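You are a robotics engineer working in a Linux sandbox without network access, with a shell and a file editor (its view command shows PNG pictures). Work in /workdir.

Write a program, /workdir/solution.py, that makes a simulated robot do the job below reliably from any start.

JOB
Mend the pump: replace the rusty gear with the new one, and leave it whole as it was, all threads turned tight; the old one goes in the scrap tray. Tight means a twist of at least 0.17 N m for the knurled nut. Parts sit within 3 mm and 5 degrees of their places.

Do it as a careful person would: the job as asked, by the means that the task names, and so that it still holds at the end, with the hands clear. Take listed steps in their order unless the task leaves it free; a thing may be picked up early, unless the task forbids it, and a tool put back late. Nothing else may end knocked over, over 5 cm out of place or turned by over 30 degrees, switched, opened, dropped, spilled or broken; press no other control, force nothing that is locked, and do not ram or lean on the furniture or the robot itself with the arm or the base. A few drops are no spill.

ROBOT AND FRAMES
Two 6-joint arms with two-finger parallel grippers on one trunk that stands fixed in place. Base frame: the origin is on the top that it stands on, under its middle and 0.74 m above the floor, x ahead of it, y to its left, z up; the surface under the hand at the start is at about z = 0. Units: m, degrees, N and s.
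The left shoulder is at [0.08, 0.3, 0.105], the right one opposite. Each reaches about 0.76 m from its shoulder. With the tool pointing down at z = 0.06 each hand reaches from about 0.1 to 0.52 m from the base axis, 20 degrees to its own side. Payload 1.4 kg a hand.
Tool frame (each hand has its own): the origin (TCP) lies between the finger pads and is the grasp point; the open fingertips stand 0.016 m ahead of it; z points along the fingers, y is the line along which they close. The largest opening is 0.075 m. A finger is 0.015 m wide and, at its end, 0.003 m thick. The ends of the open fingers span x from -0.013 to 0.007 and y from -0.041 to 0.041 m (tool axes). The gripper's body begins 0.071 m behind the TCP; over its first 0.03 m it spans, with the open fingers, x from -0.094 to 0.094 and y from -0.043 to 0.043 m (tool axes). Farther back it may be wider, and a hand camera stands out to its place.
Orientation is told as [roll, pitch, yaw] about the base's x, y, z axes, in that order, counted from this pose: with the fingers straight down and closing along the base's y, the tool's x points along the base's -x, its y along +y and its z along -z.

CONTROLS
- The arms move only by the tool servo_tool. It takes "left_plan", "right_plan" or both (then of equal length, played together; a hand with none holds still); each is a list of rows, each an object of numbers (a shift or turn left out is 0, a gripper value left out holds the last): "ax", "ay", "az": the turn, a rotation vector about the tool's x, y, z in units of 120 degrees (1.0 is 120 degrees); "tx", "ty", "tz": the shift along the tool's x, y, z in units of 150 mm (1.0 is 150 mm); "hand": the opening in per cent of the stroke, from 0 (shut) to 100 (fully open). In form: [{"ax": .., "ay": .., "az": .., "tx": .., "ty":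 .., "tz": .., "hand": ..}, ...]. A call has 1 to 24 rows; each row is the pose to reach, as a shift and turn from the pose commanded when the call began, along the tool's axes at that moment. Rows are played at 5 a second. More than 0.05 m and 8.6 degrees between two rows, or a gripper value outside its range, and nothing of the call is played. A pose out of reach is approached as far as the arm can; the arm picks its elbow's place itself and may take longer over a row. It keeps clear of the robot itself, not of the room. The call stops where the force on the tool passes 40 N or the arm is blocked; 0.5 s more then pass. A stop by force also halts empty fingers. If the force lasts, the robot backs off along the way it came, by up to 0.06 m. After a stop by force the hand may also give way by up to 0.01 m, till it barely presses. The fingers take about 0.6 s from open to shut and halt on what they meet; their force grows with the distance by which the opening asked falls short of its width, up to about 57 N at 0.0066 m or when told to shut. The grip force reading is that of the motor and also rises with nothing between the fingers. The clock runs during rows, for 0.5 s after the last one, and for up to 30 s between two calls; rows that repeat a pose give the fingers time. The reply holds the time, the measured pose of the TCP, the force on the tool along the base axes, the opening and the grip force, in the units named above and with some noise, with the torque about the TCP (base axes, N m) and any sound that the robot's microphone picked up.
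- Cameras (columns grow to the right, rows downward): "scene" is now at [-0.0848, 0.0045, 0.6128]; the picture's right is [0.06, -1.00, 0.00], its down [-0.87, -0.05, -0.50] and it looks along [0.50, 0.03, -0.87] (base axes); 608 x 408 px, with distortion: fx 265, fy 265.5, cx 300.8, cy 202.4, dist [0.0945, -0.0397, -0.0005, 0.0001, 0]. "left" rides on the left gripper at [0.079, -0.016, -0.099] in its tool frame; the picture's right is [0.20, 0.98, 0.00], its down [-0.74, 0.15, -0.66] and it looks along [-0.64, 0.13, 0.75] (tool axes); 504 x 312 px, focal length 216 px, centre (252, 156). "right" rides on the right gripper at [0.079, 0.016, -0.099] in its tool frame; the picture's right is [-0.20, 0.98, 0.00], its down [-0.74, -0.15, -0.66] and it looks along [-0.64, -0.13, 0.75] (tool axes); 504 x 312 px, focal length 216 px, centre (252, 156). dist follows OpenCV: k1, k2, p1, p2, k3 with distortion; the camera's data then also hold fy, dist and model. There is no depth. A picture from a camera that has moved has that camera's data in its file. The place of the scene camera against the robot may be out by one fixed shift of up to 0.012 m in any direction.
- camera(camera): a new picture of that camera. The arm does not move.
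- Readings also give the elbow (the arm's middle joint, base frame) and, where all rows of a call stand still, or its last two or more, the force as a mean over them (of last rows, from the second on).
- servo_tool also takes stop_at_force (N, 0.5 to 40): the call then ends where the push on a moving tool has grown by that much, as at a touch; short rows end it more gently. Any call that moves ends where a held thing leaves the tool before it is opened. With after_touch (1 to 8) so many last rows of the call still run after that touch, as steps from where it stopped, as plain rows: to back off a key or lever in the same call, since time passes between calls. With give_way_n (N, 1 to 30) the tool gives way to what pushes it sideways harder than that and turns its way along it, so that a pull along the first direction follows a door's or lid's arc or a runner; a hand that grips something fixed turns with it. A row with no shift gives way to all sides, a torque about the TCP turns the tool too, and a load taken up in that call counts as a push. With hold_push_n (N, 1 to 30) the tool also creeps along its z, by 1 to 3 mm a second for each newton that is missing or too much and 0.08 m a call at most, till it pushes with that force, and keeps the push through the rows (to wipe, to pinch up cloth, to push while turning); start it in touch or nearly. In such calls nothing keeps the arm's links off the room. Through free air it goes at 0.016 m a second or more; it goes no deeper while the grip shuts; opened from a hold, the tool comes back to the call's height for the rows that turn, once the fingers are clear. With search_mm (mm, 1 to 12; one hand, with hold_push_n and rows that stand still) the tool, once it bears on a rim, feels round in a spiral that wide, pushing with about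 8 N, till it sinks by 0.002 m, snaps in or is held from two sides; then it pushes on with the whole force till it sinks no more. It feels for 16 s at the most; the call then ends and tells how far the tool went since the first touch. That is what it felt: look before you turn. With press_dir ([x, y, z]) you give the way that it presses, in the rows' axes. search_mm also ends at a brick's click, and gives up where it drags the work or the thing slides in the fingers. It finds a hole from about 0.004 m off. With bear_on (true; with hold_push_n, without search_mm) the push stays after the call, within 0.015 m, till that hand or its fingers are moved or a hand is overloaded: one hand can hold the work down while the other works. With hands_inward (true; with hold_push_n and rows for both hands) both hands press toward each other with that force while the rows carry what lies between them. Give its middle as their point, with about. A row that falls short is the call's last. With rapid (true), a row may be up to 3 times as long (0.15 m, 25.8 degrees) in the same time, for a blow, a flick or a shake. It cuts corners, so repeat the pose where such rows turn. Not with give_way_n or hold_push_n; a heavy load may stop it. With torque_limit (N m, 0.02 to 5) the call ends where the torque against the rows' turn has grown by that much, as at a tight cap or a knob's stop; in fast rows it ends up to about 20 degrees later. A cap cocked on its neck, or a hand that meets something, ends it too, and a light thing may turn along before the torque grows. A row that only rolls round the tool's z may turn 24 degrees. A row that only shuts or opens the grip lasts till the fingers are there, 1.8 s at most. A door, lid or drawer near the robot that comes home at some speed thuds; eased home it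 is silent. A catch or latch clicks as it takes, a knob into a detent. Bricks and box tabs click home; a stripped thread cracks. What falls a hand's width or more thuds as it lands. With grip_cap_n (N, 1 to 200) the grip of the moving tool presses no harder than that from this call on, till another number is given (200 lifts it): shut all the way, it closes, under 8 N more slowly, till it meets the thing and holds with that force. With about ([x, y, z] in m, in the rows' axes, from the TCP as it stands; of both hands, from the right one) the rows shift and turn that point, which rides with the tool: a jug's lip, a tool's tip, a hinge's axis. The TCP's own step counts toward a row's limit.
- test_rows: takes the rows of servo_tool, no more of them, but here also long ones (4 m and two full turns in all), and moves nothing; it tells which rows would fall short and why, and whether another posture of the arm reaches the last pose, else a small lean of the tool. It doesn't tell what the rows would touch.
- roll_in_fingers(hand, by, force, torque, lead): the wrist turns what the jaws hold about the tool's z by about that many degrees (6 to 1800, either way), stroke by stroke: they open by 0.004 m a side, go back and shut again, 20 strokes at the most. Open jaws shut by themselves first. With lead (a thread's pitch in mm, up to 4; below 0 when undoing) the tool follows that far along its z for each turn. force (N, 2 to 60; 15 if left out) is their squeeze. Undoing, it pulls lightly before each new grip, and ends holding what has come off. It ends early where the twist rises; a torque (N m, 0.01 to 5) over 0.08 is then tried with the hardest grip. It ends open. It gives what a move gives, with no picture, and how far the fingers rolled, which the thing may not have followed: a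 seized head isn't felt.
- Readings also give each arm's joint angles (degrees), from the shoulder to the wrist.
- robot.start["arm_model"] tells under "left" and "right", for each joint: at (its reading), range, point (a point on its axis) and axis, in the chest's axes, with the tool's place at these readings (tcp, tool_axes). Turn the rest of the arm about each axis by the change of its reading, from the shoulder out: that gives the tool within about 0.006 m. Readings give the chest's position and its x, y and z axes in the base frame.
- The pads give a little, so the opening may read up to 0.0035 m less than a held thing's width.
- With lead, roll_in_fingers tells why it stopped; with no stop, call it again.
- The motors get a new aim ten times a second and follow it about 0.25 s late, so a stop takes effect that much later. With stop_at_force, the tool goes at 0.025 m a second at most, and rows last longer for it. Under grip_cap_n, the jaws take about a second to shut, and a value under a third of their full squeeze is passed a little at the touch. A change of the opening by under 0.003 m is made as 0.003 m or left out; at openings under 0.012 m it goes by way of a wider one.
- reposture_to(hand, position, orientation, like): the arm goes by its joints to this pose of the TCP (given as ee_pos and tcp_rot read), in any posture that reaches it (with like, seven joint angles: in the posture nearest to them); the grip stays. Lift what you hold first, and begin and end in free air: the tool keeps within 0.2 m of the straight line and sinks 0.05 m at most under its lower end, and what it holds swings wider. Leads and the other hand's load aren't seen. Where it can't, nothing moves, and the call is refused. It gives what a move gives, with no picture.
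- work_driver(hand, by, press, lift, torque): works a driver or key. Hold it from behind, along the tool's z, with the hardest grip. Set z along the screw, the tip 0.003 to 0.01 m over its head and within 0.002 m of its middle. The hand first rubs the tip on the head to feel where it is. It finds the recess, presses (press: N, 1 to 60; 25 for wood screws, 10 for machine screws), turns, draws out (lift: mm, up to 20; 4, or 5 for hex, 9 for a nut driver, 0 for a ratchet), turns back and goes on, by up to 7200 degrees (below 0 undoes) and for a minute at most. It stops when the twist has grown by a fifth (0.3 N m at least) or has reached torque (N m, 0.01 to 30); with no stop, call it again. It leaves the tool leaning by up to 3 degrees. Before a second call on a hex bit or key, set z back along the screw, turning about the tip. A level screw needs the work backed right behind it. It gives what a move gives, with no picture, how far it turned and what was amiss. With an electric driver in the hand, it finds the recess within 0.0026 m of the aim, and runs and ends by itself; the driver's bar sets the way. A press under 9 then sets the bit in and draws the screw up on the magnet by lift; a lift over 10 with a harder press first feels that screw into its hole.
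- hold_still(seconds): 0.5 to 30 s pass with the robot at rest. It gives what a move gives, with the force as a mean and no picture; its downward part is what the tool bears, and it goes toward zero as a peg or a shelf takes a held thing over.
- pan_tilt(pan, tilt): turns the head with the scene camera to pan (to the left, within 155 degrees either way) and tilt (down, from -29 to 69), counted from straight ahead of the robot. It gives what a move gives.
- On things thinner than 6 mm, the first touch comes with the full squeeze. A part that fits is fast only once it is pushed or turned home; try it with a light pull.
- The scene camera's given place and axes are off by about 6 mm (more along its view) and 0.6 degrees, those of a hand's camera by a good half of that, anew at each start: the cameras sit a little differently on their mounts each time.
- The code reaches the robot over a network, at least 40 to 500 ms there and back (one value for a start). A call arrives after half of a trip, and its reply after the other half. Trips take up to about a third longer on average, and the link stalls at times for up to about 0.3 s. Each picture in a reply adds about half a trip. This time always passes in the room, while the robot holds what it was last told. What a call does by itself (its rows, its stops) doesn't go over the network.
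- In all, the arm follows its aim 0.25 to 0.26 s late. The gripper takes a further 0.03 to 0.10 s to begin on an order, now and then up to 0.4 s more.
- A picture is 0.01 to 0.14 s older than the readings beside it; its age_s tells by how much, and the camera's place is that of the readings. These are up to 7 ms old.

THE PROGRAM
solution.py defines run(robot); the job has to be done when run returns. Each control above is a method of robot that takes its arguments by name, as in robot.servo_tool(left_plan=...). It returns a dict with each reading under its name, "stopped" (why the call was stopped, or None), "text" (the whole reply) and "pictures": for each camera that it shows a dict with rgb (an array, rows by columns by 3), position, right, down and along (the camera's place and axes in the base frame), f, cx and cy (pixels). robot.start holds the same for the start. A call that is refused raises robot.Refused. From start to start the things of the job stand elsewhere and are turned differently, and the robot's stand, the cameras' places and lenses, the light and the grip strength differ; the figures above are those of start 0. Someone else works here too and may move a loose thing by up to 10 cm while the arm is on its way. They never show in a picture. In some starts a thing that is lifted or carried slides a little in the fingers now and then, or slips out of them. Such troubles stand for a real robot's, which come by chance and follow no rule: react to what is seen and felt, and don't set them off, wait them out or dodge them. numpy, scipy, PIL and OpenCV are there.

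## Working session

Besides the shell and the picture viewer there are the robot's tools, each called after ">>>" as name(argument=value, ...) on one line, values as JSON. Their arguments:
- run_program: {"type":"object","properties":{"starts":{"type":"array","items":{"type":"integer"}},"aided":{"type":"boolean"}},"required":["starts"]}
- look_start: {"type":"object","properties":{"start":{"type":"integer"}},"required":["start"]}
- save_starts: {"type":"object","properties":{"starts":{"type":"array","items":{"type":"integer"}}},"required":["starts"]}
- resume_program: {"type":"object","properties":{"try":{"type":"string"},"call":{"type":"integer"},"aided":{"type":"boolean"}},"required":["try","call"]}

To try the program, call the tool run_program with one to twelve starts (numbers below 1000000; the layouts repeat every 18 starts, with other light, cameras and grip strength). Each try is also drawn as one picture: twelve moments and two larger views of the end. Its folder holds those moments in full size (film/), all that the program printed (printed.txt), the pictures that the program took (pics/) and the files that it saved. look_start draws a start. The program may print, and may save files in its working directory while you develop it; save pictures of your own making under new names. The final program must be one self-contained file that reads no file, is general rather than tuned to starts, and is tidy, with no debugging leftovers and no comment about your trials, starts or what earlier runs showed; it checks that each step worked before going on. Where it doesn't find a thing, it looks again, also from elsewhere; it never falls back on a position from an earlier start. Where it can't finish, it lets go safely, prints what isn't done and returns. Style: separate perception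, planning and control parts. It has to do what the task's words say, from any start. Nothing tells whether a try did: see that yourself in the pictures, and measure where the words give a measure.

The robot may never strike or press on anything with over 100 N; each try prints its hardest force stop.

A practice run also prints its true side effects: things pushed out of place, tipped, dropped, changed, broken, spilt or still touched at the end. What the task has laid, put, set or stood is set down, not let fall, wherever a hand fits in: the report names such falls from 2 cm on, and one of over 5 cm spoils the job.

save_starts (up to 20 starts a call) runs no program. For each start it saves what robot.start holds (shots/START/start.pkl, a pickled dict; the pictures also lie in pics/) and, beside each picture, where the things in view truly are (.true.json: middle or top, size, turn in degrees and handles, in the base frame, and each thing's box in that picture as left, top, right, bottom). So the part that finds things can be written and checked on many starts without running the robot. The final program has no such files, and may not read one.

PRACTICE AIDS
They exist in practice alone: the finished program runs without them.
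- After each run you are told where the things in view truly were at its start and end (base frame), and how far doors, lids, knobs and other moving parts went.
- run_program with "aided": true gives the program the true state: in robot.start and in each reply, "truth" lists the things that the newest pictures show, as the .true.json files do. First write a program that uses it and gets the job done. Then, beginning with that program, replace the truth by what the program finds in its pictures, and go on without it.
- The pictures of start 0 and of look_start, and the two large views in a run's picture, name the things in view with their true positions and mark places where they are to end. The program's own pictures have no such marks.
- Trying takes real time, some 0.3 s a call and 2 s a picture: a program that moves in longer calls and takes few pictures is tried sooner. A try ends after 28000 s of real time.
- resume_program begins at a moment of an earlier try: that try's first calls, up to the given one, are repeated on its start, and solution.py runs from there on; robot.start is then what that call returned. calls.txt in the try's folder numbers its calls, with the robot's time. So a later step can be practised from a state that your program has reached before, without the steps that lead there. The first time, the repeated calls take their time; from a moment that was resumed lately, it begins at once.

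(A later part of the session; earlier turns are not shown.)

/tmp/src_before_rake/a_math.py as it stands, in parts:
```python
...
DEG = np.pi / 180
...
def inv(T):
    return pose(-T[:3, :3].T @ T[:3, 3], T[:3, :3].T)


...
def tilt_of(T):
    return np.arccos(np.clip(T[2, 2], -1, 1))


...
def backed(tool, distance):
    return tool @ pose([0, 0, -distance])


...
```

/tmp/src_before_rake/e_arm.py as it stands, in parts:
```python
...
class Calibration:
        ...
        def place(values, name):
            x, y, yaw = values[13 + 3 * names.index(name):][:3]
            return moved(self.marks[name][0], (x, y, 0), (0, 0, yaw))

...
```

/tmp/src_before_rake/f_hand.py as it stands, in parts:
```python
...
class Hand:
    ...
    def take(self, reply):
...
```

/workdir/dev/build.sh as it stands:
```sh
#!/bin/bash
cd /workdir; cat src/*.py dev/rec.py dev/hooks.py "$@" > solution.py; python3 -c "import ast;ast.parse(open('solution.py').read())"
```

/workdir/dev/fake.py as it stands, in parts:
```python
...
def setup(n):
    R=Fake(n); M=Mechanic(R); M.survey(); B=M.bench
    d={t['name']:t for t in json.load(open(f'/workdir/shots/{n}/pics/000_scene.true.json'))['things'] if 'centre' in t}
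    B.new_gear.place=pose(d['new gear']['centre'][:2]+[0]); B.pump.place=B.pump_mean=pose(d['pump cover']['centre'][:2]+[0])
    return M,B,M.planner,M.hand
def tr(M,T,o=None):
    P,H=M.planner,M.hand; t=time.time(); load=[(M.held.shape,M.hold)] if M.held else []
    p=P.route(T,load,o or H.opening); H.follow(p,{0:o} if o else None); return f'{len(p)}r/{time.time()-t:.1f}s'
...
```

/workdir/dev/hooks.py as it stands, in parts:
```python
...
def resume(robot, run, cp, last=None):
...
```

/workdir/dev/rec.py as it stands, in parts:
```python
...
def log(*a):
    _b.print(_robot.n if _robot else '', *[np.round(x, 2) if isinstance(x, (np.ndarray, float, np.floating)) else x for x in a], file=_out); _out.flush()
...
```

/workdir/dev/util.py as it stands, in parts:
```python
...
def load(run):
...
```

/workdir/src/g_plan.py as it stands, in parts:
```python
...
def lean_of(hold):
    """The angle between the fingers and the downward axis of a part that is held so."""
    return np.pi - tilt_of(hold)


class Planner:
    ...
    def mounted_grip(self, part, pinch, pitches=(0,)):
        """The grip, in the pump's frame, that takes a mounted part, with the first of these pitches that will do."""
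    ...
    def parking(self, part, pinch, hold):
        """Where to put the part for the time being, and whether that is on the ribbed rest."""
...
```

```bash
cd /workdir && cat src/h2_scout.py src/h3_handler.py
```

```text
# ======================================================================================
# Control: going to look
# ======================================================================================

class Scout(Carrier):
    """Takes the cameras to where things may be, and notes on the bench what they show."""
    PUMP_VIEWS = ((20, 0.14, 0.02), (-60, 0.13, 0.02), (85, 0.122, 0), (0, 0.11, 0.09), (-15, 0.122, 0),
                  (50, 0.13, 0.04), (-40, 0.13, 0.04))

    def visit(self, viewpoint):
        """Goes to a pose to look from. False if there is no way there."""
        try:
            if viewpoint is not None:
                self.travel(viewpoint, None if self.held else STROKE)
            return viewpoint is not None
        except Slipped:
            raise
        except Trouble:
            return False

    # ---- getting to know the bench

    def head_views(self, first=None):
        """Pictures of the head's camera, from one direction after the other."""
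        if first is not None:
            yield View(first)
        for pan, tilt in ((0, 58), (28, 55), (-28, 55)):
            self.robot.pan_tilt(pan=pan, tilt=tilt)
            yield View(self.robot.camera(camera='scene')['pictures']['scene'])

    def survey(self):
        """Finds the pump and what stands round it, picks the hand to work with and takes the other one away."""
        bench = self.bench
        bench.robot = [(robot_shape(self.robot.start, ('left', 'right')), np.eye(4))]
        for view in self.head_views(self.robot.start['pictures']['scene']):
            if bench.leaflet.place is None:
                bench.leaflet.place = find_leaflet([view])
            for thing in (bench.pump, bench.tray, bench.rest):
                found = discover(view, thing, bench.bodies(), count=3) if thing.place is None else []
                if found and found[0][1] > GOOD_FIT:
                    thing.place = level(found[0][0], 0.0)
                    log('survey', thing.name, found[0][1], thing.place[:2, 3] / MM, yaw_of(thing.place) / DEG)  #dev
            if all(thing.place is not None for thing in (bench.pump, bench.tray, bench.rest)):
                break
        if bench.pump.place is None:
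            raise Trouble('the pump is not to be seen')
        bench.new_gear.leads = list(hints(view, bench.new_gear, bench.bodies(), 5))
        if bench.pump.place[1, 3] * FOOT_Y[self.hand.side] < 0:
            self.hand, self.idle = self.idle, self.hand
            self.planner = Planner(self.hand, bench)
        y = FOOT_Y[self.idle.side]
        self.idle.go(pointing_down([0.25, 1.45 * y, 0.125], np.sign(y) * 35 * DEG), 0.15, ease=True)
        bench.robot = [(robot_shape(self.idle.reply, [self.idle.side]), np.eye(4))]

    def calibrate(self):
        """Looks at the pump from several sides to learn where the hand and its camera truly are."""
        hand, bench, pump = self.hand, self.bench, self.bench.pump
        rough, sightings = pump.place, []
        for values in self.PUMP_VIEWS:
            if len(sightings) == 5 or not self.visit(self.planner.over_pump(*values)):
                continue
            view, shape = hand.look(), bench.pump_shape()
            T, score = fit_afresh(view, shape, pump.place)
            if not hand.calibration.sightings:
                other, better = fit_afresh(view, shape, pump.place @ spin(np.pi))
                if better > max(score, 0.45):
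                    T, score, rough = other, better, rough @ spin(np.pi)
            log('calibrate', score, mmdeg(gap(pump.place, view.place @ T)))  #dev
            if score > 0.45:
                pump.place = hand.calibration.add('pump', rough, (0.01, 0.01, 2 * DEG), hand.angles, hand.slack, T)
                sightings.append((view, T))
                log('   cal', hand.calibration.values[:7] / DEG, pump.place[:2, 3] / MM, yaw_of(pump.place) / DEG)  #dev
        if len(hand.calibration.sightings) < 3:
            raise Trouble("the hand's camera does not make out the pump")
        bench.pump_mean = pump.place
        for thing in (bench.tray, bench.rest, bench.leaflet):
            if thing.place is not None:
                thing.place = moved(thing.place, (pump.place - rough)[:3, 3])
        for view, T in sightings:
            view.place = pump.place @ inv(T)
        self.refine_leaflet([view for view, _ in sightings])

    def refine_leaflet(self, views):
        """The hand's camera tells better where the leaflet's foot runs, but does not see its ends."""
        leaflet, foot = self.bench.leaflet, find_leaflet(views)
        if leaflet.place is None:
            leaflet.place = foot
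        elif foot is not None and abs((inv(foot) @ leaflet.place)[0, 3]) < 0.05:
            leaflet.place = foot @ pose([0, (inv(foot) @ leaflet.place)[1, 3], 0])
        log('leaflet', None if leaflet.place is None else np.r_[leaflet.place[:2, 3] / MM, yaw_of(leaflet.place) / DEG], foot is not None)  #dev

    # ---- at the pump

    def fit_pump(self, view):
        """Pose (in the camera) and score of the pump, as far from its known place as the readings may be out."""
        expected = inv(view.place) @ self.bench.pump_mean
        return view.fit(self.bench.pump_shape(), expected, view.tool, np.r_[[1.5 * MM] * 3, [0.4 * DEG] * 3])

    def sight_pump(self):
        """Renews the pump's place against the hand's. Returns the picture."""
        bench, view = self.bench, self.look()
        T, score = self.fit_pump(view)
        if score < 0.42:
            T, score = max((T, score), fit_afresh(view, bench.pump_shape(), bench.pump_mean), key=lambda fit: fit[1])
        log('   pump', score, mmdeg(gap(bench.pump_mean, view.place @ T)))  #dev
        if score < GOOD_FIT:
            raise Trouble('the pump is not where it was')
        bench.pump.place = view.place @ T
        return view

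    def is_on_pins(self, part):
        """Looks whether the part is on its pins, and notes how far above its seat."""
        rise, tilt, score = rise_on_pump(self.sight_pump(), part, self.bench)
        log('   rise', part.name, rise / MM, tilt / DEG, score, truth_of(self, part))  #dev
        if score < min(part.good_fit, 0.4) or tilt > 8 * DEG:
            return False
        part.mount(rise, tilt)
        return True

    def take_stock(self, part):
        """Finds out what has become of a part after something has gone wrong with it."""
        seat = self.bench.pump_mean @ part.seat
        if part.mounted or (part.is_lost and norm((part.last_place - seat)[:2, 3]) < 25 * MM):
            for side in (0, -50):
                if self.visit(self.planner.viewpoint(apply(seat, part.middle), side, 0.055)) and self.is_on_pins(part):
                    return
            if part.mounted:
                part.lose(seat)
        if part.place is None or part.fallen:
            self.seek(part)

    # ---- on the bench

    def spot(self, thing, view=None):
        """Looks for a loose thing in one picture, first where it was. True if it is there."""
        view = view or self.look()
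        if thing.fallen:
            place, score = follow_up(view, thing, self.bench.bodies(thing))
        else:
            place, score = find_upright(view, thing, self.bench)
        log('   spot', thing.name, 'fallen' * thing.fallen, score, None if place is None else np.r_[place[:3, 3] / MM, yaw_of(place) / DEG, tilt_of(place) / DEG],  #dev
            None if place is None or thing.place is None else mmdeg(gap(thing.place, place)), truth_of(self, thing))  #dev
        if score < thing.good_fit * (0.55 if thing.fallen else 1):
            return False
        thing.put_at(place if thing.place is None else thing.turned_like(place, thing.place))
        return True

    def search_points(self, thing, centre):
        """Points (x, y) to look at: where the head's camera sees something like the thing, and then all over the bench."""
        robot = (robot_shape(self.hand.reply, ('left', 'right')), np.eye(4))
        yield from hints(next(self.head_views()), thing, self.bench.bodies(thing) + [robot], 3)
        points = GRID[:-40:35, 45:-20:40].reshape(-1, 2)
        yield from points[np.argsort(np.linalg.norm(points - centre[:2], axis=1))]

    def seek(self, thing):
        """Finds a loose thing: standing where it was or may be, or else a part in whatever way it lies."""
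        last = self.bench.pump.place if thing.place is None else thing.place
        if not thing.fallen:
            known = thing.leads if thing.place is None else [last[:2, 3]]
            count = 6 if isinstance(thing, Part) and thing.place is not None else None
            for point in itertools.islice(itertools.chain(known, self.search_points(thing, last[:3, 3])), count):
                if self.visit(self.planner.viewpoint(np.r_[point, 0])) and self.spot(thing):
                    return
        if isinstance(thing, Part):
            if not thing.is_lost:
                thing.lose(last)
            if self.hunt(thing):
                return
        raise Trouble(f'the {thing.name} is not to be found')

    def hunting_grounds(self, part):
        """Groups of viewpoints: where the part was lost, round the pump, and then farther and farther afield."""
        planner = self.planner
        below = np.r_[part.last_place[:2, 3], 0.02]
        yield [planner.viewpoint(below, side, 0.1) for side in (-45, 45)]
        yield [planner.over_pump(turned, 0.13, 0.02) for turned in (85, 0, -80)]
        for point in self.search_points(part, below):
            yield [planner.viewpoint(np.r_[point, 0], side) for side in (-35, 35)]

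    def check_neighbours(self, part, view):
        """Renews the places of the other parts that stand in plain view; they may have been knocked aside."""
        for other in self.bench.loose_parts(part):
            seen = inv(view.place) @ other.place
            if not other.fallen and norm(seen[:3, 3]) < 0.25:
                others = in_camera(view, self.bench.bodies(other))
                if len(view.visible(other.shape, seen, others)) > 0.15 * len(other.shape.points):
                    self.spot(other, view)

    def gather(self, hunt, viewpoints):
        """Adds pictures from these poses to a hunt. False if none could be taken."""
        pump, taken = self.bench.pump, False
        pump.place = self.bench.pump_mean
        for _ in filter(self.visit, viewpoints):
            view = self.look()
            T, score = self.fit_pump(view)
            if score > 0.42:
                view.place = pump.place @ inv(T)
            self.check_neighbours(hunt.part, view)
            hunt.add(view)
            taken = True
            log('   hunt view', score, truth_of(self, hunt.part))  #dev
        return taken

    def hunt(self, part, rounds=None):
        """Finds a lost part, which may lie any way up and on anything; when all else has been searched, a doubtful find
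        will do. True if it is found."""
        hunt, doubtful = Hunt(part, self.bench), []
        for number, viewpoints in enumerate(itertools.islice(self.hunting_grounds(part), rounds)):
            leads = hunt.leads(4 if number < 2 else 2) if self.gather(hunt, viewpoints) else []
            for worth, place in sorted(map(hunt.identify, leads), key=lambda found: -found[0]):
                middle = apply(place, part.middle)
                log('   lead', number, worth, middle / MM, tilt_of(place) / DEG)  #dev
                if worth < 0.6 or not hunt.has_room(middle):
                    continue
                if self.gather(hunt, [self.planner.viewpoint(middle, side, 0.055 + part.radius) for side in (-40, 40)]):
                    worth, place = hunt.identify(middle)
                    log('   CLOSE', part.name, worth, apply(place, part.middle) / MM, tilt_of(place) / DEG, yaw_of(place) / DEG)  #dev
                    if worth > 1:
                        self.bench.adopt(part, place)
                        return True
                if worth > 0.6 and rounds is None:
                    doubtful.append((min(worth, 1), place))
                hunt.ruled_out.append(middle)
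        part.misses.clear()
        if doubtful:
            self.bench.adopt(part, max(doubtful, key=lambda found: found[0])[1])
        return bool(doubtful)


# ======================================================================================
# Control: taking loose parts and setting them down
# ======================================================================================

class Handler(Scout):
    def pick_up(self, part, for_pump):
        """Takes a loose part from where it lies; for the pump, if it can, in a grip that it can be put in with."""
        hand = self.hand
        for _ in range(5):
            if part.place is None and not part.mounted:
                self.seek(part)
            if part.mounted:
                raise Trouble(f'the {part.name} has landed on its pins')
            planned, grip = part.place, self.planner.best_grip(part, for_pump)
            if grip is None:
                self.shove(part)
                continue
            log('grip', part.name, 'pinch', part.pinches.index(grip.pinch), 'lean', lean_of(inv(grip.tool) @ planned) / DEG, 'tool tilt', 180 - tilt_of(grip.tool) / DEG, 'heading', heading(grip.tool) / DEG, 'o', grip.opening / MM)  #dev
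            self.travel(backed(grip.tool, 2 * HOVER), grip.opening)
            if not self.spot(part):
                self.seek(part)
            elif is_near(planned, part.place, 12 * MM, 6 * DEG):
                break
        else:
            raise Trouble(f'the {part.name} does not stay put')
        tool = inv(planned) @ grip.tool
        self.move(backed(part.place @ tool, HOVER - 3 * MM), ease=True)
        if not self.spot(part) or not is_near(planned, part.place, 18 * MM, 10 * DEG):
            raise Trouble(f'the {part.name} has moved')
        hand.settle(backed(part.place @ tool, HOVER - 6 * MM), 1.2 * MM, 2)
        self.move(part.place @ tool, 0.03, free=False)
        log('at grip', mmdeg(gap(hand.pose, part.place @ tool)))  #dev
        part.bad_grips.append(hand.pose)
        if (inv(hand.pose) @ part.place @ tool)[2, 3] > 6 * MM:
            raise Trouble(f'something is in the way at the {part.name}')
        self.close_on(part, part.place, grip)
        part.bad_grips.clear()
        self.lift(12 * MM)

    def shove(self, part):
        """Pushes a part that lies too close to something to be gripped into the open."""
        first, last = self.planner.best_shove(part)
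        log('shove', part.name, first[:3, 3] / MM, (last - first)[:3, 3] / MM, 'tool tilt', 180 - tilt_of(first) / DEG, 'heading', heading(first) / DEG)  #dev
        self.travel(backed(first, HOVER), FORK)
        self.move(first, 0.03, free=False)
        part.lose(moved(part.place, (last - first)[:3, 3]))
        self.move(last, 0.03, free=False)
        log('   shoved', mmdeg(gap(last, self.hand.pose)), self.hand.force, brief(self.hand.reply))  #dev
        self.withdraw()

    def fetch(self, part):
        """Ends with the part in the hand so that it can be put into the pump; it may take some new grips to get there."""
        for _ in range(7):
            if not self.held:
                self.pick_up(part, for_pump=True)
            self.look()
            if self.planner.seating(part, self.pinch, self.hold, part.approach) is not None:
                return
            self.park(part)
        raise Trouble(f'no grip of the {part.name} suits the pump')

    def park(self, part):
        """Sets the held part down on the ribbed rest or on the bench."""
        bench = self.bench
        for _ in range(6):
            place, on_rest = self.planner.parking(part, self.pinch, self.hold)
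            planned, rest = place @ inv(self.hold), bench.rest.place
            log('parking', part.name, place[:3, 3] / MM, 'tilt', tilt_of(place) / DEG, 'lean', lean_of(self.hold) / DEG)  #dev
            self.travel(moved(planned, UP * 0.03))
            view = self.look()
            if not on_rest or self.spot(bench.rest, view):
                tool = (bench.rest.place @ inv(rest) @ place if on_rest else place) @ inv(self.hold)
                if not is_near(planned, tool, 20 * MM, 5 * DEG):
                    continue
                if self.lower(tool) < 8 * MM:
                    self.leave(part, on_rest)
                    return
                self.lift(25 * MM)
            bench.shunned.append(place[:2, 3])
        raise Trouble(f'the {part.name} cannot be set down')

    def leave(self, part, on_rest):
        """Lets go of a part that has been lowered, and looks how it comes to lie."""
        tips = [] if on_rest else gripper_at(self.hand.pose, self.hand.opening)
        left = self.release(self.pinch.wide)
        if tilt_of(left) < 20 * DEG:
            part.place, part.fallen = level(left, lowest([(part.shape, left)] + tips)), False
        else:
            part.lose(left)
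        self.withdraw(HOVER + 5 * MM)
        if part.is_lost or not self.spot(part):
            self.seek(part)

    def put_aside(self, part):
        """Ends with the part lying where it does not hinder the work at the pump."""
        if not self.held and self.bench.lies_on_pump(part):
            self.pick_up(part, for_pump=False)
        if self.held:
            self.park(part)

    def scrap(self, part):
        """Ends with the part lying in the tray."""
        bench, tray = self.bench, self.bench.tray
        if bench.in_tray(part):
            return
        if not self.held:
            self.pick_up(part, for_pump=False)
        if tray.place is None:
            self.seek(tray)
        for _ in range(4):
            planned, tool = tray.place, self.planner.into_tray(part, self.pinch, self.hold)
            self.travel(moved(tool, UP * 0.045))
            if not self.spot(tray):
                self.seek(tray)
            if is_near(planned, tray.place, 12 * MM, 8 * DEG):
                break
        if self.lower(moved(tool, (tray.place - planned)[:3, 3]), 20 * MM) > 15 * MM:
            raise Trouble(f'the {part.name} does not go down into the tray')
        left = self.release(self.pinch.wide)
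        part.lose(left)
        self.withdraw(HOVER + 15 * MM)
        if not self.hunt(part, rounds=1):
            part.place = left
        if not bench.in_tray(part):
            raise Trouble(f'the {part.name} is not in the tray')

    def set_down_here(self):
        """The last resort with a held part."""
        if self.held:
            self.lower(moved(self.hand.pose, -UP * lowest([(self.held.shape, self.hand.pose @ self.hold)])))
            self.leave(self.held, False)

    def recover(self, part=None):
        """After a trouble: ends with the hand empty and in free air, and with the part's whereabouts known."""
        self.back_off()
        if self.held:
            self.park(self.held)
        elif part:
            self.take_stock(part)

    def move_clear(self):
        self.travel(self.hand.pose_at(self.hand.chain.zero), None if self.held else STROKE)
```

```bash
cd /workdir && grep -n "grip new gear\|parking new gear" runs/043_start45/log.txt runs/028_start9/log.txt runs/030_start27/log.txt | cut -c1-200; cat src/h4_mechanic.py src/i_job.py
```

```text
runs/043_start45/log.txt:188:176 grip new gear pinch 1 lean 0.0 tool tilt 0.0 heading 45.65 o 50.0
runs/043_start45/log.txt:197:185 parking new gear [164.  18.   0.] tilt 0.0 lean 0.14
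runs/043_start45/log.txt:203:195 grip new gear pinch 0 lean 0.0 tool tilt 0.0 heading -74.47 o 27.0
runs/043_start45/log.txt:229:223 grip new gear pinch 0 lean 0.0 tool tilt 0.0 heading -75.04 o 27.0
runs/028_start9/log.txt:181:172 grip new gear pinch 1 lean 0.0 tool tilt 0.0 heading 46.51 o 50.0
runs/028_start9/log.txt:190:182 parking new gear [164.  54.   0.] tilt 0.0 lean 0.45
runs/028_start9/log.txt:196:191 grip new gear pinch 0 lean 0.0 tool tilt 0.0 heading -73.34 o 27.0
runs/030_start27/log.txt:188:176 grip new gear pinch 1 lean 0.0 tool tilt 0.0 heading 44.68 o 50.0
runs/030_start27/log.txt:197:185 parking new gear [224. 138.   0.] tilt 0.0 lean 0.24
runs/030_start27/log.txt:203:195 grip new gear pinch 0 lean 0.0 tool tilt 0.0 heading -45.06 o 27.0
runs/030_start27/log.txt:229:217 grip new gear pinch 0 lean 0.0 tool tilt 0.0 heading -50.56 o 27.0


# ======================================================================================
# Control: the work at the pump. Each skill goes on from whatever state its part is in.
# ======================================================================================

PITCH = 1.25 * MM       # of the studs' thread
THREAD = 8 * MM         # a nut's way from its seat to the end of the thread
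FIRM = 33               # N; the hardest push on the sprocket
TIGHT = 0.45            # N m; the job asks for 0.17, and the reading is off by up to 0.1


class Mechanic(Handler):
    # Where to try in turn when a part does not go down: x and y in mm, and a turn in mm at its rim.
    ASIDES = np.array([(0, 0, 0)] * 3 + [(1, 0, 0.5), (-1, 0, -0.5), (0, 1, -1), (0, -1, 1), (0, 0, 0),
                                         (0, 2, 0), (0, -2, 0), (2, 0, 0), (-2, 0, 0)]) * MM

    def __init__(self, robot):
        super().__init__(robot)
        self.trim = np.zeros(3)         # what the tool's aim at a stud needs so that it is true

    # ---- taking out

    def reach_into_pump(self, tool, opening):
        """Brings the open fingers to a pose that is given in the pump's frame."""
        pump = self.bench.pump
        self.travel(backed(pump.place @ tool, HOVER + 6 * MM), opening)
        self.sight_pump()
        self.move(backed(pump.place @ tool, HOVER - 4 * MM), ease=True)
        self.move(pump.place @ tool, 0.03)
        self.hand.settle(pump.place @ tool, 1.0 * MM, 2)

    def seize(self, part, pinch, pitches=(0,)):
        """Takes hold of a mounted part; a little higher up if the fingertips meet something wider under it."""
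        hand, grip = self.hand, self.planner.mounted_grip(part, pinch, pitches)
        self.reach_into_pump(grip.tool, grip.opening)
        hand.grip(0)
        if hand.opening > pinch.width + 2 * MM:
            log('too wide', hand.opening / MM)  #dev
            hand.grip(grip.opening)
            self.withdraw(2 * MM)
        self.close_on(part, self.bench.pump.place @ moved(part.seat, UP * part.rise), grip)

    def height_in_pump(self):
        return (inv(self.bench.pump.place) @ self.hand.pose @ self.hold)[2, 3]

    def draw_out(self, part, pull=25 * MM):
        """Draws the held part straight up off its pins; the motors aim up to `pull` beyond where it sticks."""
        hand, up = self.hand, self.bench.pump.place[:3, 2]
        start, first = hand.pose, self.height_in_pump()
        part.mounted, lift = True, 0.0
        while self.height_in_pump() < part.mouth + 2 * MM:
            risen = self.height_in_pump() - first
            lift += 12 * MM if lift < 20 * MM or risen > lift - 6 * MM else 7 * MM
            if lift - risen > pull:
                raise Trouble(f'the {part.name} does not come out')
            self.move(moved(start, up * lift), 0.025, free=False, ease=True)
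            log('drawn', lift / MM, (self.height_in_pump() - first) / MM, hand.force, brief(hand.reply))  #dev
        part.mounted = False

    def remove(self, part):
        """Ends with a mounted part off its pins, in the hand."""
        if part in self.bench.nuts:
            self.unscrew(part)
        else:
            self.seize(part, part.pinch)
        self.draw_out(part, 72 * MM if part is self.bench.sprocket else 25 * MM)

    def take_off(self, part):
        if part.mounted:
            self.remove(part)
        self.put_aside(part)
        if part.mounted:
            raise Trouble(f'the {part.name} is still on the pump')

    def discard(self, part):
        if part.mounted:
            self.remove(part)
        self.scrap(part)

    # ---- putting in

    def choose_seat(self, part, approach):
        seat = self.planner.seating(part, self.pinch, self.hold, approach)
        if seat is None:
            raise Trouble(f'the {part.name} has slid in the fingers')
        return seat

    def put_in(self, part, approach, depth):
        """Fetches the part and threads it onto its pins, down to `depth` over its seat."""
        hand, pump = self.hand, self.bench.pump

        def tool(height, aside=(0, 0, 0)):
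            place = moved(seat, (*aside[:2], height - seat[2, 3]), UP * aside[2] / part.radius * bool(part.period))
            return pump.place @ place @ inv(self.hold)

        self.fetch(part)
        seat = self.choose_seat(part, approach)
        height, bottom = part.mouth, seat[2, 3] + depth
        self.travel(tool(height + 16 * MM))
        self.sight_pump()
        seat = self.choose_seat(part, heading(seat @ inv(self.hold)))
        for aside in self.ASIDES:
            self.move(tool(height + 5 * MM, aside), 0.03, ease=True)
            self.sight_pump()
            hand.settle(tool(height + 3 * MM, aside), point=self.hold[:3, 3])
            goal = height + 3 * MM
            while self.height_in_pump() < goal + 3 * MM and goal > bottom - 3 * MM:
                goal = max(goal - 9 * MM, bottom - 4 * MM)
                self.move(tool(goal, aside), 0.015, free=False)
                log('   down', goal / MM, mmdeg(gap(seat, inv(pump.place) @ hand.pose @ self.hold)), hand.force, brief(hand.reply))  #dev
            self.sight_pump()
            height = self.height_in_pump()
            if height < bottom + 2.2 * MM:
                part.seat = seat
                part.mount(height - seat[2, 3])
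                return
            log('blocked', mmdeg(gap(seat, inv(pump.place) @ hand.pose @ self.hold)))  #dev
        self.draw_out(part)
        raise Trouble(f'the {part.name} does not go in')

    def leave_seated(self, part):
        """Lets go of a part in the pump, and looks whether it is on its seat."""
        self.release(self.hand.opening + 10 * MM)
        self.withdraw()
        if not self.is_on_pins(part) or part.rise:
            raise Trouble(f'the {part.name} is not on its seat')

    def install(self, part):
        if part.mounted and part.rise:
            self.remove(part)
        if not part.mounted:
            self.put_in(part, part.approach, 0)
            self.leave_seated(part)

    def install_gear(self, gear):
        """The gear's seat is turned so that its teeth go between those of the drive gear."""
        bench = self.bench
        if not gear.mounted and self.visit(self.planner.viewpoint(apply(bench.pump.place @ gear.seat, gear.middle), -30, 0.07)):
            yaw, score = drive_gear_yaw(self.sight_pump(), bench)
            log('drive gear', yaw / DEG, score)  #dev
            if score > GOOD_FIT:
                gear.seat = pose(gear.seat[:3, 3]) @ spin(wrap(gear.period / 2 - yaw, gear.period))
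        self.install(gear)

    # ---- the sprocket

    def press_home(self, part):
        """Presses the held part down, harder each time, until it snaps."""
        hand, home = self.hand, self.bench.pump.place @ part.seat @ inv(self.hold)
        for push in np.arange(8, 80, 7) * MM:
            whole = self.move(moved(home, -UP * push), 0.02, free=False)
            log('   push', push / MM, mmdeg(gap(home, hand.pose)), hand.force, brief(hand.reply))  #dev
            if 'snap' in hand.reply['text'] or hand.force[2] > FIRM or not whole:
                break
        self.move(home, free=False)

    def is_fast(self):
        """Tries the held part with a light pull."""
        hand = self.hand
        hand.relax()
        start = hand.pose
        self.move(moved(start, UP * 5 * MM), 0.02, free=False)
        risen = (hand.pose - start)[2, 3]
        log('   pull', mmdeg(gap(start, hand.pose)), hand.force, brief(hand.reply))  #dev
        self.move(start, 0.02, free=False)
        return risen < 2.8 * MM

    def turn_over(self, part):
        """Takes a part off its pins with the fingers so slanted that they can set it down on its other face."""
        self.seize(part, part.pinch, (70, -70, 65, -65, 60, -60, 55, -55))
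        self.draw_out(part)
        self.take(part, self.pinch, self.hold @ part.turned_over)
        self.park(part)

    def click_on(self, part):
        """The sprocket looks the same from both sides but snaps on only one way up, so after a fall it is tried both ways."""
        if part.mounted and part.upside_down:
            self.turn_over(part)
        elif part.mounted and part.rise > 4 * MM:
            self.remove(part)
        if part.mounted:
            self.seize(part, SPROCKET_HUB)
        else:
            self.put_in(part, part.approach, 3 * MM)
        for _ in range(2):
            self.press_home(part)
            if self.is_fast():
                self.leave_seated(part)
                return
        part.upside_down = part.last_place is not None
        raise Trouble(f'the {part.name} does not click on')

    # ---- the nuts

    def stud(self, nut):
        """The pose of the TCP's place on a stud when its nut is down."""
        return self.bench.pump.place @ pose(apply(nut.seat, nut.pinch.tcp))

    def heading_at(self, nut, near):
        """The tool's heading on a stud, counted so that it is near the given one."""
        return near + wrap(heading(inv(self.stud(nut)) @ self.hand.pose) - near)

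    def about_stud(self, nut, marks, openings=None, **options):
        """Leads the tool through one (heading, rise) on a stud after the other; `openings` go by the marks' numbers.
        False if it was stopped."""
        hand, centre = self.hand, self.stud(nut)
        points, rows = [marks[0]], [0]
        for before, mark in zip(marks, marks[1:]):
            points += list(np.linspace(before, mark, int(abs(mark[0] - before[0]) / (22.6 * DEG)) + 2)[1:])
            rows.append(len(points) - 1)
        path = [hand.motor_angles(centre @ pointing_down(UP * rise + self.trim, yaw)) for yaw, rise in points]
        if any(angles is None for angles in path):
            raise Trouble(f'the hand cannot turn at the {nut.name}')
        openings = {rows[number]: opening for number, opening in (openings or {}).items()}
        whole = hand.follow(path, openings, free=False, rapid=True, **options)
        log('   stroke', marks[-1][0] / DEG, marks[-1][1] / MM, 'at', (inv(centre) @ hand.pose)[:3, 3] / MM, 'o', hand.opening / MM,  #dev
            'F', hand.force, 'M', hand.moment, 'lag', (hand.aim - hand.angles)[5] / DEG, hand.reply['clock'], brief(hand.reply))  #dev
        return whole

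    def reach_nut(self, nut, rise):
        """Brings the open fingers round a mounted nut. Returns their heading."""
        first, last = self.planner.stroke(self.stud(nut), rise, rise + 6 * MM)
        self.reach_into_pump(pointing_down(apply(nut.seat, nut.pinch.tcp) + UP * rise, (first + last) / 2), nut.pinch.snug)
        return (first + last) / 2

    def regrip(self, nut, rise, now, first):
        """Opens the fingers at the heading `now` and shuts them on the nut again at the heading `first`."""
        whole = self.about_stud(nut, [(now, rise)] * 3 + [(first, rise)] * 5, {1: nut.pinch.snug, 5: 0})
        if not whole or not nut.pinch.fits(self.hand.opening):
            raise Trouble(f'the fingers lost the {nut.name}')
        error = (inv(self.stud(nut)) @ self.hand.pose)[:3, 3] - UP * rise
        self.trim = np.clip(self.trim - 0.5 * error, -4 * MM, 4 * MM)

    def unscrew(self, nut):
        """Turns the nut until it follows a light pull, and keeps hold of it."""
        run, self.trim = min(nut.rise, THREAD), np.zeros(3)
        now = self.reach_nut(nut, run)
        if run > THREAD / 2:        # a thread that has only just caught lets go again after it has been turned in a little
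            self.regrip(nut, run, now, now)
            self.about_stud(nut, [(now, run - 2 * MM), (now - 60 * DEG, run - 2 * MM)], torque_limit=TIGHT)
            now = self.heading_at(nut, now)
        while run < 2 * THREAD:
            rise = min(run, THREAD)
            first, last = self.planner.stroke(self.stud(nut), rise, rise + 2 * MM)
            self.regrip(nut, rise, now, first)
            now, run = last, run + PITCH * (last - first) / (360 * DEG)
            rise = min(run, THREAD)
            end = (last, rise + (14 * MM if rise > THREAD - 1 * MM else 0))
            if not self.about_stud(nut, [(first, rise), (max(first, last - 45 * DEG), rise), end, end]):
                raise Trouble(f'the hand was stopped at the {nut.name}')
            if (inv(self.stud(nut)) @ self.hand.pose)[2, 3] > rise + 4.5 * MM:
                self.take(nut, nut.pinch, inv(pointing_down(nut.pinch.tcp, last)))
                return
        raise Trouble(f'the {nut.name} does not come off')

    def screw_on(self, nut):
        if nut.mounted and nut.rise > 3 * MM:
            self.remove(nut)
        if nut.mounted:
            now = self.reach_nut(nut, nut.rise)
            self.tighten(nut, now, THREAD, THREAD - nut.rise)
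        else:
            _, now = self.planner.stroke(self.stud(nut), 5 * MM, 9 * MM)
            self.put_in(nut, now, THREAD + 0.5 * MM)
            self.tighten(nut, self.heading_at(nut, now), max(nut.rise, 5 * MM), 0)
        self.take(nut, nut.pinch, inv(self.hand.pose) @ self.bench.pump.place @ nut.seat)
        self.leave_seated(nut)

    def tighten(self, nut, now, top, run):
        """Runs the nut, which is `run` below the rise `top` at which its thread begins, down in swift strokes and then
        in short steps until the twist is high enough."""
        hand, self.held, self.trim = self.hand, None, np.zeros(3)
        is_gripped = hand.squeezes
        while run < 2 * THREAD:
            rise = top - min(run, THREAD)
            first, last = self.planner.stroke(self.stud(nut), rise, rise + 1 * MM)
            if not is_gripped:
                self.regrip(nut, rise, now, last)
                now = last
            swift = run < THREAD - 2 * MM
            while now > first + 1 * DEG:
                step = min(now - first, (5 if hand.moment[2] > 0.6 * TIGHT else 180 if swift else 20) * DEG)
                guard = {'torque_limit': TIGHT} if step > 21 * DEG else {}
                if not self.about_stud(nut, [(now, rise - 2 * MM), (now - step, rise - 3 * MM)], **guard):
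                    step, swift = max(now - self.heading_at(nut, now - step / 2), 5 * DEG), False
                if not nut.pinch.fits(hand.opening):
                    raise Trouble(f'the fingers lost the {nut.name}')
                if hand.moment[2] > TIGHT:
                    return
                now, run = now - step, run + PITCH * step / (360 * DEG)
            is_gripped = False
        raise Trouble(f'the {nut.name} does not get tight')


# ======================================================================================
# The job
# ======================================================================================

Step = namedtuple('Step', 'name action part', defaults=[None])


class Job:
    SAME_TROUBLES, TROUBLES, SECONDS = 4, 12, 2500      # a step is given up after so many

    def __init__(self, robot):
        self.mechanic = Mechanic(robot)
        self.bench = self.mechanic.bench

    def steps(self):
        mechanic, bench = self.mechanic, self.bench

        def each(verb, skill, *parts):
            return [Step(f'{verb} the {part.name}', partial(skill, part), part) for part in parts]

        return [Step('survey the bench', mechanic.survey),
                Step('find the pump with the hand', mechanic.calibrate),
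                Step('find the new gear', partial(mechanic.seek, bench.new_gear)),
                *each('take off', mechanic.take_off, bench.sprocket, *bench.nuts, bench.cover, bench.plate),
                *each('scrap', mechanic.discard, bench.old_gear),
                *each('put in', mechanic.install_gear, bench.new_gear),
                *each('put on', mechanic.install, bench.plate, bench.cover),
                *each('screw on', mechanic.screw_on, *bench.nuts),
                *each('click on', mechanic.click_on, bench.sprocket),
                Step('move clear', mechanic.move_clear)]

    def attempt(self, step):
        """Does a step; after a trouble, it takes stock and goes on from there. False if it has to be given up."""
        counts, deadline = Counter(), self.mechanic.hand.reply['clock'] + self.SECONDS
        while (max(counts.values(), default=0) < self.SAME_TROUBLES and sum(counts.values()) < self.TROUBLES
               and self.mechanic.hand.reply['clock'] < deadline):
            try:
                if counts:
                    self.mechanic.recover(step.part)
                step.action()
                return True
            except Exception as trouble:        # whatever it is, the hand must not be left pressing or holding
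                print(f'Trying to {step.name}: {trouble}.')
                on_trouble(self, step, trouble)  #dev
                counts[str(trouble)] += 1
        return False

    def let_go_safely(self):
        for action in (self.mechanic.recover, self.mechanic.set_down_here, self.mechanic.move_clear):
            with suppress(Exception):
                action()

    def carry_out(self):
        """Returns the names of the steps that are not done."""
        steps, undone, old_gear = self.steps(), [], self.bench.old_gear
        for number, step in enumerate(steps):
            if not self.attempt(step):
                self.let_go_safely()
                if step.part is not old_gear or old_gear.mounted:
                    return undone + [later.name for later in steps[number:]]
                undone.append(step.name)
        return undone


def run(robot):
    undone = Job(robot).carry_out()
    print('Not done: ' + ', '.join(undone) + '.' if undone else 'The pump is mended.')
```

```bash
cd /workdir && cat > /tmp/to.py <<'EOF'
import sys
exec(open('/workdir/dev/fake.py').read())
for n in (0,4,9,15):
    M,B,P,H=setup(n); s=B.sprocket
    for p in B.parts: p.mounted = p is not B.old_gear
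    B.new_gear.place=None
    try:
        g=P.mounted_grip(s,s.pinch,(70,-70,65,-65,60,-60,55,-55))
        tr(M,backed(B.pump.place@g.tool,.027),g.opening)
        M.take(s,s.pinch,inv(g.tool)@s.seat@s.turned_over); s.mounted=False
        pl,on=P.parking(s,M.pinch,M.hold)
        print(n,'tool tilt',180-tilt_of(g.tool)/DEG,'lean',lean_of(M.hold)/DEG,'park',pl[:3,3]*1e3,tilt_of(pl)/DEG)
    except Trouble as e: print(n,e)
EOF
OMP_NUM_THREADS=1 python3 /tmp/to.py; grep -n "CHECKPOINT t" runs/043_start50/log.txt | head -3; grep -n "CHECKPOINT t" runs/043_start53/log.txt | head -3; cat dev/rec.py
```

```text
0 tool tilt 70.0 lean 110.0 park [183.54472561 137.34590993  14.24374599] 62.00000000000001
4 tool tilt 70.0 lean 110.0 park [147.50651177 114.29303115  14.24374599] 62.00000000000001
9 tool tilt 70.0 lean 110.0 park [190.45368135  82.24420939  16.21353591] 73.99999999999999
15 tool tilt 70.0 lean 110.0 park [190.05264607 106.00798551  14.24374599] 62.0
285:269 CHECKPOINT t1 call 269
323:299 CHECKPOINT t2 call 299
342:318 CHECKPOINT t3 call 318
78:62 CHECKPOINT t1 call 62
309:284 CHECKPOINT t2 call 284
392:347 CHECKPOINT t3 call 347

import pickle as _pickle, builtins as _b
_robot = None
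_out = open('log.txt', 'w')
def log(*a):
    _b.print(_robot.n if _robot else '', *[np.round(x, 2) if isinstance(x, (np.ndarray, float, np.floating)) else x for x in a], file=_out); _out.flush()
np.set_printoptions(suppress=True, linewidth=200)
class _Rec:
    def __init__(s, robot):
        s._r = robot; s.start = robot.start; s.Refused = robot.Refused; s.log = [('start', {}, robot.start)]; s.n = 0
    def __getattr__(s, name):
        f = getattr(s._r, name)
        def g(**kw):
            r = f(**kw); s.n += 1; s.log.append((name, kw, r)); return r
        return g
    def note(s, **kw): s.log.append(('note', kw, {}))
    def save(s):
        def small(r):
            return {**r, 'pictures': {k: {**p, 'rgb': cv2.imencode('.png', np.asarray(p['rgb']))[1].tobytes()} for k, p in r['pictures'].items()}} if r.get('pictures') else r
        _pickle.dump([(a, b, small(r)) for a, b, r in s.log], open('log.pkl', 'wb'))
def mmdeg(g): return np.r_[g[:3] / MM, g[3:] / DEG]
def brief(r):
    keep = [l for l in r['text'].split('\n') if not l.startswith(('left_', 'right_', 'chest', 'head', 'clock', 'left joints allow', 'right joints allow'))]
    return ' | '.join(keep) + (' STOPPED:' + str(r['stopped']) if r['stopped'] else '')
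def run(robot):
    rec = _Rec(robot)
    try: main(rec)
    finally: rec.save()
class _P(_pickle.Pickler):
    def persistent_id(s, o):
        if isinstance(o, _Rec): return 'robot'
        if _robot is not None and o is _robot.Refused: return 'refused'
        if isinstance(o, type) and globals().get(o.__name__) is o and o.__module__ == __name__: return 'class ' + o.__name__
class _U(_pickle.Unpickler):
    def persistent_load(s, p): return s.robot if p == 'robot' else s.robot.Refused if p == 'refused' else globals()[p[6:]]
def checkpoint(robot, name, obj):
    log('CHECKPOINT', name, 'call', robot.n)
    with open(f'cp_{name}.pkl', 'wb') as f: _P(f).dump((robot.n, obj))
def restore(robot, run, name):
    u = _U(open(f'/workdir/runs/{run}/cp_{name}.pkl', 'rb')); u.robot = robot
    robot.n, obj = u.load(); robot.log += [('skipped', {}, {})] * robot.n
    return obj
```

```bash
cd /workdir && sed -n 262,290p runs/043_start50/log.txt | cut -c1-220; echo; sed -n 300,312p runs/043_start53/log.txt | cut -c1-220; grep -n "pump_mean\|def __init__" src/c_models.py | head
```

```text
249    down 71.0 [ 0.18 -0.83 21.23 -0.18  0.08  0.2 ] [ 3.4 -2.2 -1.9] 
250    down 62.0 [-0.13 -0.59  9.36  0.16  0.07  0.03] [ 0.8  0.  -2.7] 
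251    down 53.0 [-0.01 -0.64  0.32  0.05  0.29 -0.11] [-0.1 -1.  -0.6] 
252    down 47.0 [ 1.   -0.39  0.01 -0.37 -0.59  0.12] [ 4.6 -2.6  1. ] 
253    in hand cover 0.47 [ 0.45  0.3   0.73 -0.29  0.71  0.  ] 0.47 [ 0.39  0.33  0.89 -0.34  0.68  0.  ]
253    held at [ 1.11 -0.53 50.73] 1.03 hold [-3.82  0.3  19.46] T:(340,151,51 y-90 t1)
253    pump 0.62 [ 1.74 -0.72  0.46 -0.28 -0.3   0.01]
257    pump 0.56 [ 1.19 -0.44  0.41 -0.23 -0.21 -0.09]
257    rise cover -0.29 0.44 0.54 T:(340,151,51 y-90 t0)
257 CHECKPOINT 12 call 257
257 ===== 12 screw on the first nut clock 544.3 cpu 42
257 grip first nut pinch 0 lean 0.0 tool tilt 0.0 heading -45.29 o 40.5
258 travelled 12 rows [ 1.7  -1.61 -0.44 -0.35  0.22 -0.08]
259    spot first nut  0.61 [248.32  91.27   0.02  -0.42   0.05] [ 0.61  0.89 -0.46  0.03  0.04 -0.13] T:(234,96,0 y24 t0) (229,214,0 y-80 t0)
261    spot first nut  0.6 [248.21  90.48  -0.76  -0.11   0.05] [-0.11 -0.79 -0.78  0.01  0.05  0.18] T:(234,96,0 y24 t0) (229,214,0 y-80 t0)
263    settled [ 1.14 -1.16  0.04  0.06 -0.08  0.1 ] 1
264 at grip [ 0.57 -0.83 -0.26 -0.21  0.08 -0.1 ]
265 closed on first nut 24.9 50.4
267    in hand first nut 0.54 [-0.29  0.22 -0.11 -0.02 -0.04 -0.32] 0.54 [-0.21  0.24 -0.22 -0.   -0.03 -0.87]
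267    held at [-105.64  -56.81   12.76] 0.48 hold [-1.19  0.16 27.34] T:(235,95,13 y24 t1) (229,214,0 y-80 t0)
267 INJECT first nut 31 34
269 SLIPPED first nut 0.0 [357.48 197.72 100.47] 
269 TROUBLE 1 screw on the first nut | the first nut slipped from the fingers | screw_on > put_in > travel > inject > check_hold
269 CHECKPOINT t1 call 269
271 travelled 9 rows [-0.84 -0.96  1.6  -0.35 -0.09 -0.11]
272    pump 0.62 [-0.43  0.88 -0.61 -0.03  0.24 -0.11]
272    rise first nut 5.24 0.11 0.07 T:(238,117,0 y-21 t90) (229,214,0 y-80 t0)
273 travelled 7 rows [-1.01  0.58 -1.7   0.13  0.56 -0.19]
274    pump 0.58 [ 0.2   0.57 -0.35 -0.06  0.03 -0.13]

276    spot first nut fallen 0.55 [247.1  161.12  -0.56  -0.46   0.37] [-0.12 -0.47  0.41 -0.33 -0.16 -0.12] T:(247,160,0 y63 t0) (236,44,0 y4 t0)
278    settled [-1.62  1.25 -4.46  0.7   0.82 -0.2 ] 1
279 at grip [ 0.02 -0.43 -1.64  0.04  0.31  0.21]
280 closed on first nut 23.4 60.0
282    in hand first nut 0.49 [-0.18  0.17 -0.01 -0.04 -0.34 -0.17] 0.49 [-0.29  0.21  0.01 -0.02 -0.67 -0.54]
282    held at [-91.82  59.07  15.64] 1.02 hold [-0.77  0.15 29.35] T:(249,159,16 y61 t1) (236,44,0 y4 t0)
282 INJECT first nut 21 28
284 SLIPPED first nut 0.0 [331.7  150.15 106.72] 
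284 TROUBLE 2 screw on the first nut | the first nut slipped from the fingers | screw_on > put_in > travel > inject > check_hold
284 CHECKPOINT t2 call 284
286 travelled 8 rows [-1.26 -0.61 -1.72  0.09  0.58 -0.02]
287    pump 0.5 [ 0.05  0.51 -0.85  0.05  0.13 -0.09]
287    rise first nut -0.67 0.02 0.05 T:(280,164,8 y-30 t180) (236,44,0 y4 t0)
162:    def __init__(self, name, lofts, tint, period=360, good_fit=0.33, spacing=1.5 * MM):
187:    def __init__(self, point, axis, width, depth):
203:    def __init__(self, name, lofts, tint, period, good_fit, evidence, seat, key, mouth, approach, pinches, waist,
271:    def __init__(self):
279:        self.pump_mean = None       # the pump's pose over all sightings; pump.place is that of the latest
```

```bash
cd /workdir && cat > dev/r.py <<'EOF'
def main(robot):
    run, cp = ('043_start50', 't1') if robot.start['left_ee_pos'][1] > 0.175 else ('043_start53', 't2')
    resume(robot, run, cp, 15)
EOF
dev/build.sh dev/r.py && python3 - <<'EOF'
import pickle
for run,n in (('043_start50',269),('043_start53',284)):
    L=pickle.load(open(f'/workdir/runs/{run}/log.pkl','rb')); print(run, L[n][0], L[n][2]['left_ee_pos']); del L
EOF
```

```text
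043_start50 servo_tool [0.3411, 0.2016, 0.1267]
043_start53 servo_tool [0.3323, 0.1473, 0.1365]
```

>>> resume_program(try="043_start50", call=269, aided=true)

```text
start 50: the program ran to its end; ended at 1019 s after 220 calls; force stops 0; side effects: none; picture: runs/044_start50/film.png
truly, at the start (base frame, m): new gear middle [0.187, 0.044, 0.018], turned 98.0 degrees; brass wear plate middle [0.34, 0.15, 0.049], turned -90.0 degrees; pump cover middle [0.34, 0.15, 0.062], turned -90.0 degrees; knurled nut middle [0.34, 0.2, 0.073], turned -90.0 degrees; knurled nut middle [0.34, 0.1, 0.073], turned -90.0 degrees; drive sprocket middle [0.34, 0.165, 0.079], turned -90.0 degrees; scrap tray top [0.36, -0.16, 0.004], turned -90.0 degrees; ribbed rest middle [0.37, 0.385, 0.009], turned -90.0 degrees; scrap tray middle [0.36, -0.16, 0.015], turned -90.0 degrees; leaflet middle [0.624, 0.267, 0.133], turned -91.0 degrees
truly, at the end (base frame, m): long drive gear middle [0.34, 0.166, 0.056], turned -90.0 degrees; brass wear plate middle [0.34, 0.15, 0.049], turned -90.0 degrees; pump cover middle [0.34, 0.151, 0.062], turned -90.0 degrees; knurled nut middle [0.34, 0.2, 0.073], turned 101.0 degrees; knurled nut middle [0.34, 0.1, 0.073], turned 43.0 degrees; drive sprocket middle [0.34, 0.166, 0.079], turned -90.0 degrees; rusty gear middle [0.331, -0.144, 0.022], turned -3.0 degrees; scrap tray top [0.36, -0.16, 0.004], turned -90.0 degrees; ribbed rest middle [0.371, 0.385, 0.009], turned -90.0 degrees; leaflet middle [0.624, 0.267, 0.133], turned -91.0 degrees; scrap tray middle [0.36, -0.16, 0.015], turned -90.0 degrees
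Trying to screw on the first nut: resumed.
DONE
```

>>> resume_program(try="043_start53", call=284, aided=true)

```text
start 53: the program ran to its end; ended at 954 s after 303 calls; force stops 0; side effects: none; picture: runs/045_start53/film.png
truly, at the start (base frame, m): new gear middle [0.288, -0.058, 0.018], turned -115.0 degrees; brass wear plate middle [0.34, 0.1, 0.049], turned -90.0 degrees; pump cover middle [0.34, 0.1, 0.062], turned -90.0 degrees; knurled nut middle [0.34, 0.15, 0.073], turned -90.0 degrees; knurled nut middle [0.34, 0.05, 0.073], turned -90.0 degrees; drive sprocket middle [0.34, 0.115, 0.079], turned -90.0 degrees; scrap tray top [0.36, -0.21, 0.004], turned -90.0 degrees; ribbed rest middle [0.37, 0.335, 0.009], turned -90.0 degrees; scrap tray middle [0.36, -0.21, 0.015], turned -90.0 degrees; leaflet middle [0.59, -0.012, 0.133], turned -86.0 degrees
truly, at the end (base frame, m): long drive gear middle [0.34, 0.115, 0.056], turned -91.0 degrees; brass wear plate middle [0.34, 0.1, 0.049], turned -90.0 degrees; pump cover middle [0.34, 0.1, 0.062], turned -90.0 degrees; knurled nut middle [0.157, 0.012, 0.012], turned -132.0 degrees; knurled nut middle [0.236, 0.044, 0.012], turned 4.0 degrees; drive sprocket middle [0.224, 0.102, 0.006], turned -91.0 degrees; rusty gear middle [0.332, -0.198, 0.022], turned -5.0 degrees; scrap tray top [0.36, -0.21, 0.004], turned -90.0 degrees; ribbed rest middle [0.37, 0.335, 0.009], turned -90.0 degrees; scrap tray middle [0.36, -0.21, 0.015], turned -90.0 degrees; leaflet middle [0.59, -0.012, 0.133], turned -86.0 degrees
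Trying to screw on the first nut: resumed.
Trying to screw on the first nut: the first nut has moved.
Trying to screw on the first nut: the first nut does not stay put.
Trying to screw on the first nut: the first nut does not stay put.
Trying to screw on the first nut: the first nut does not stay put.
Trying to screw on the first nut: the first nut does not stay put.
GIVE UP screw on the first nut
```

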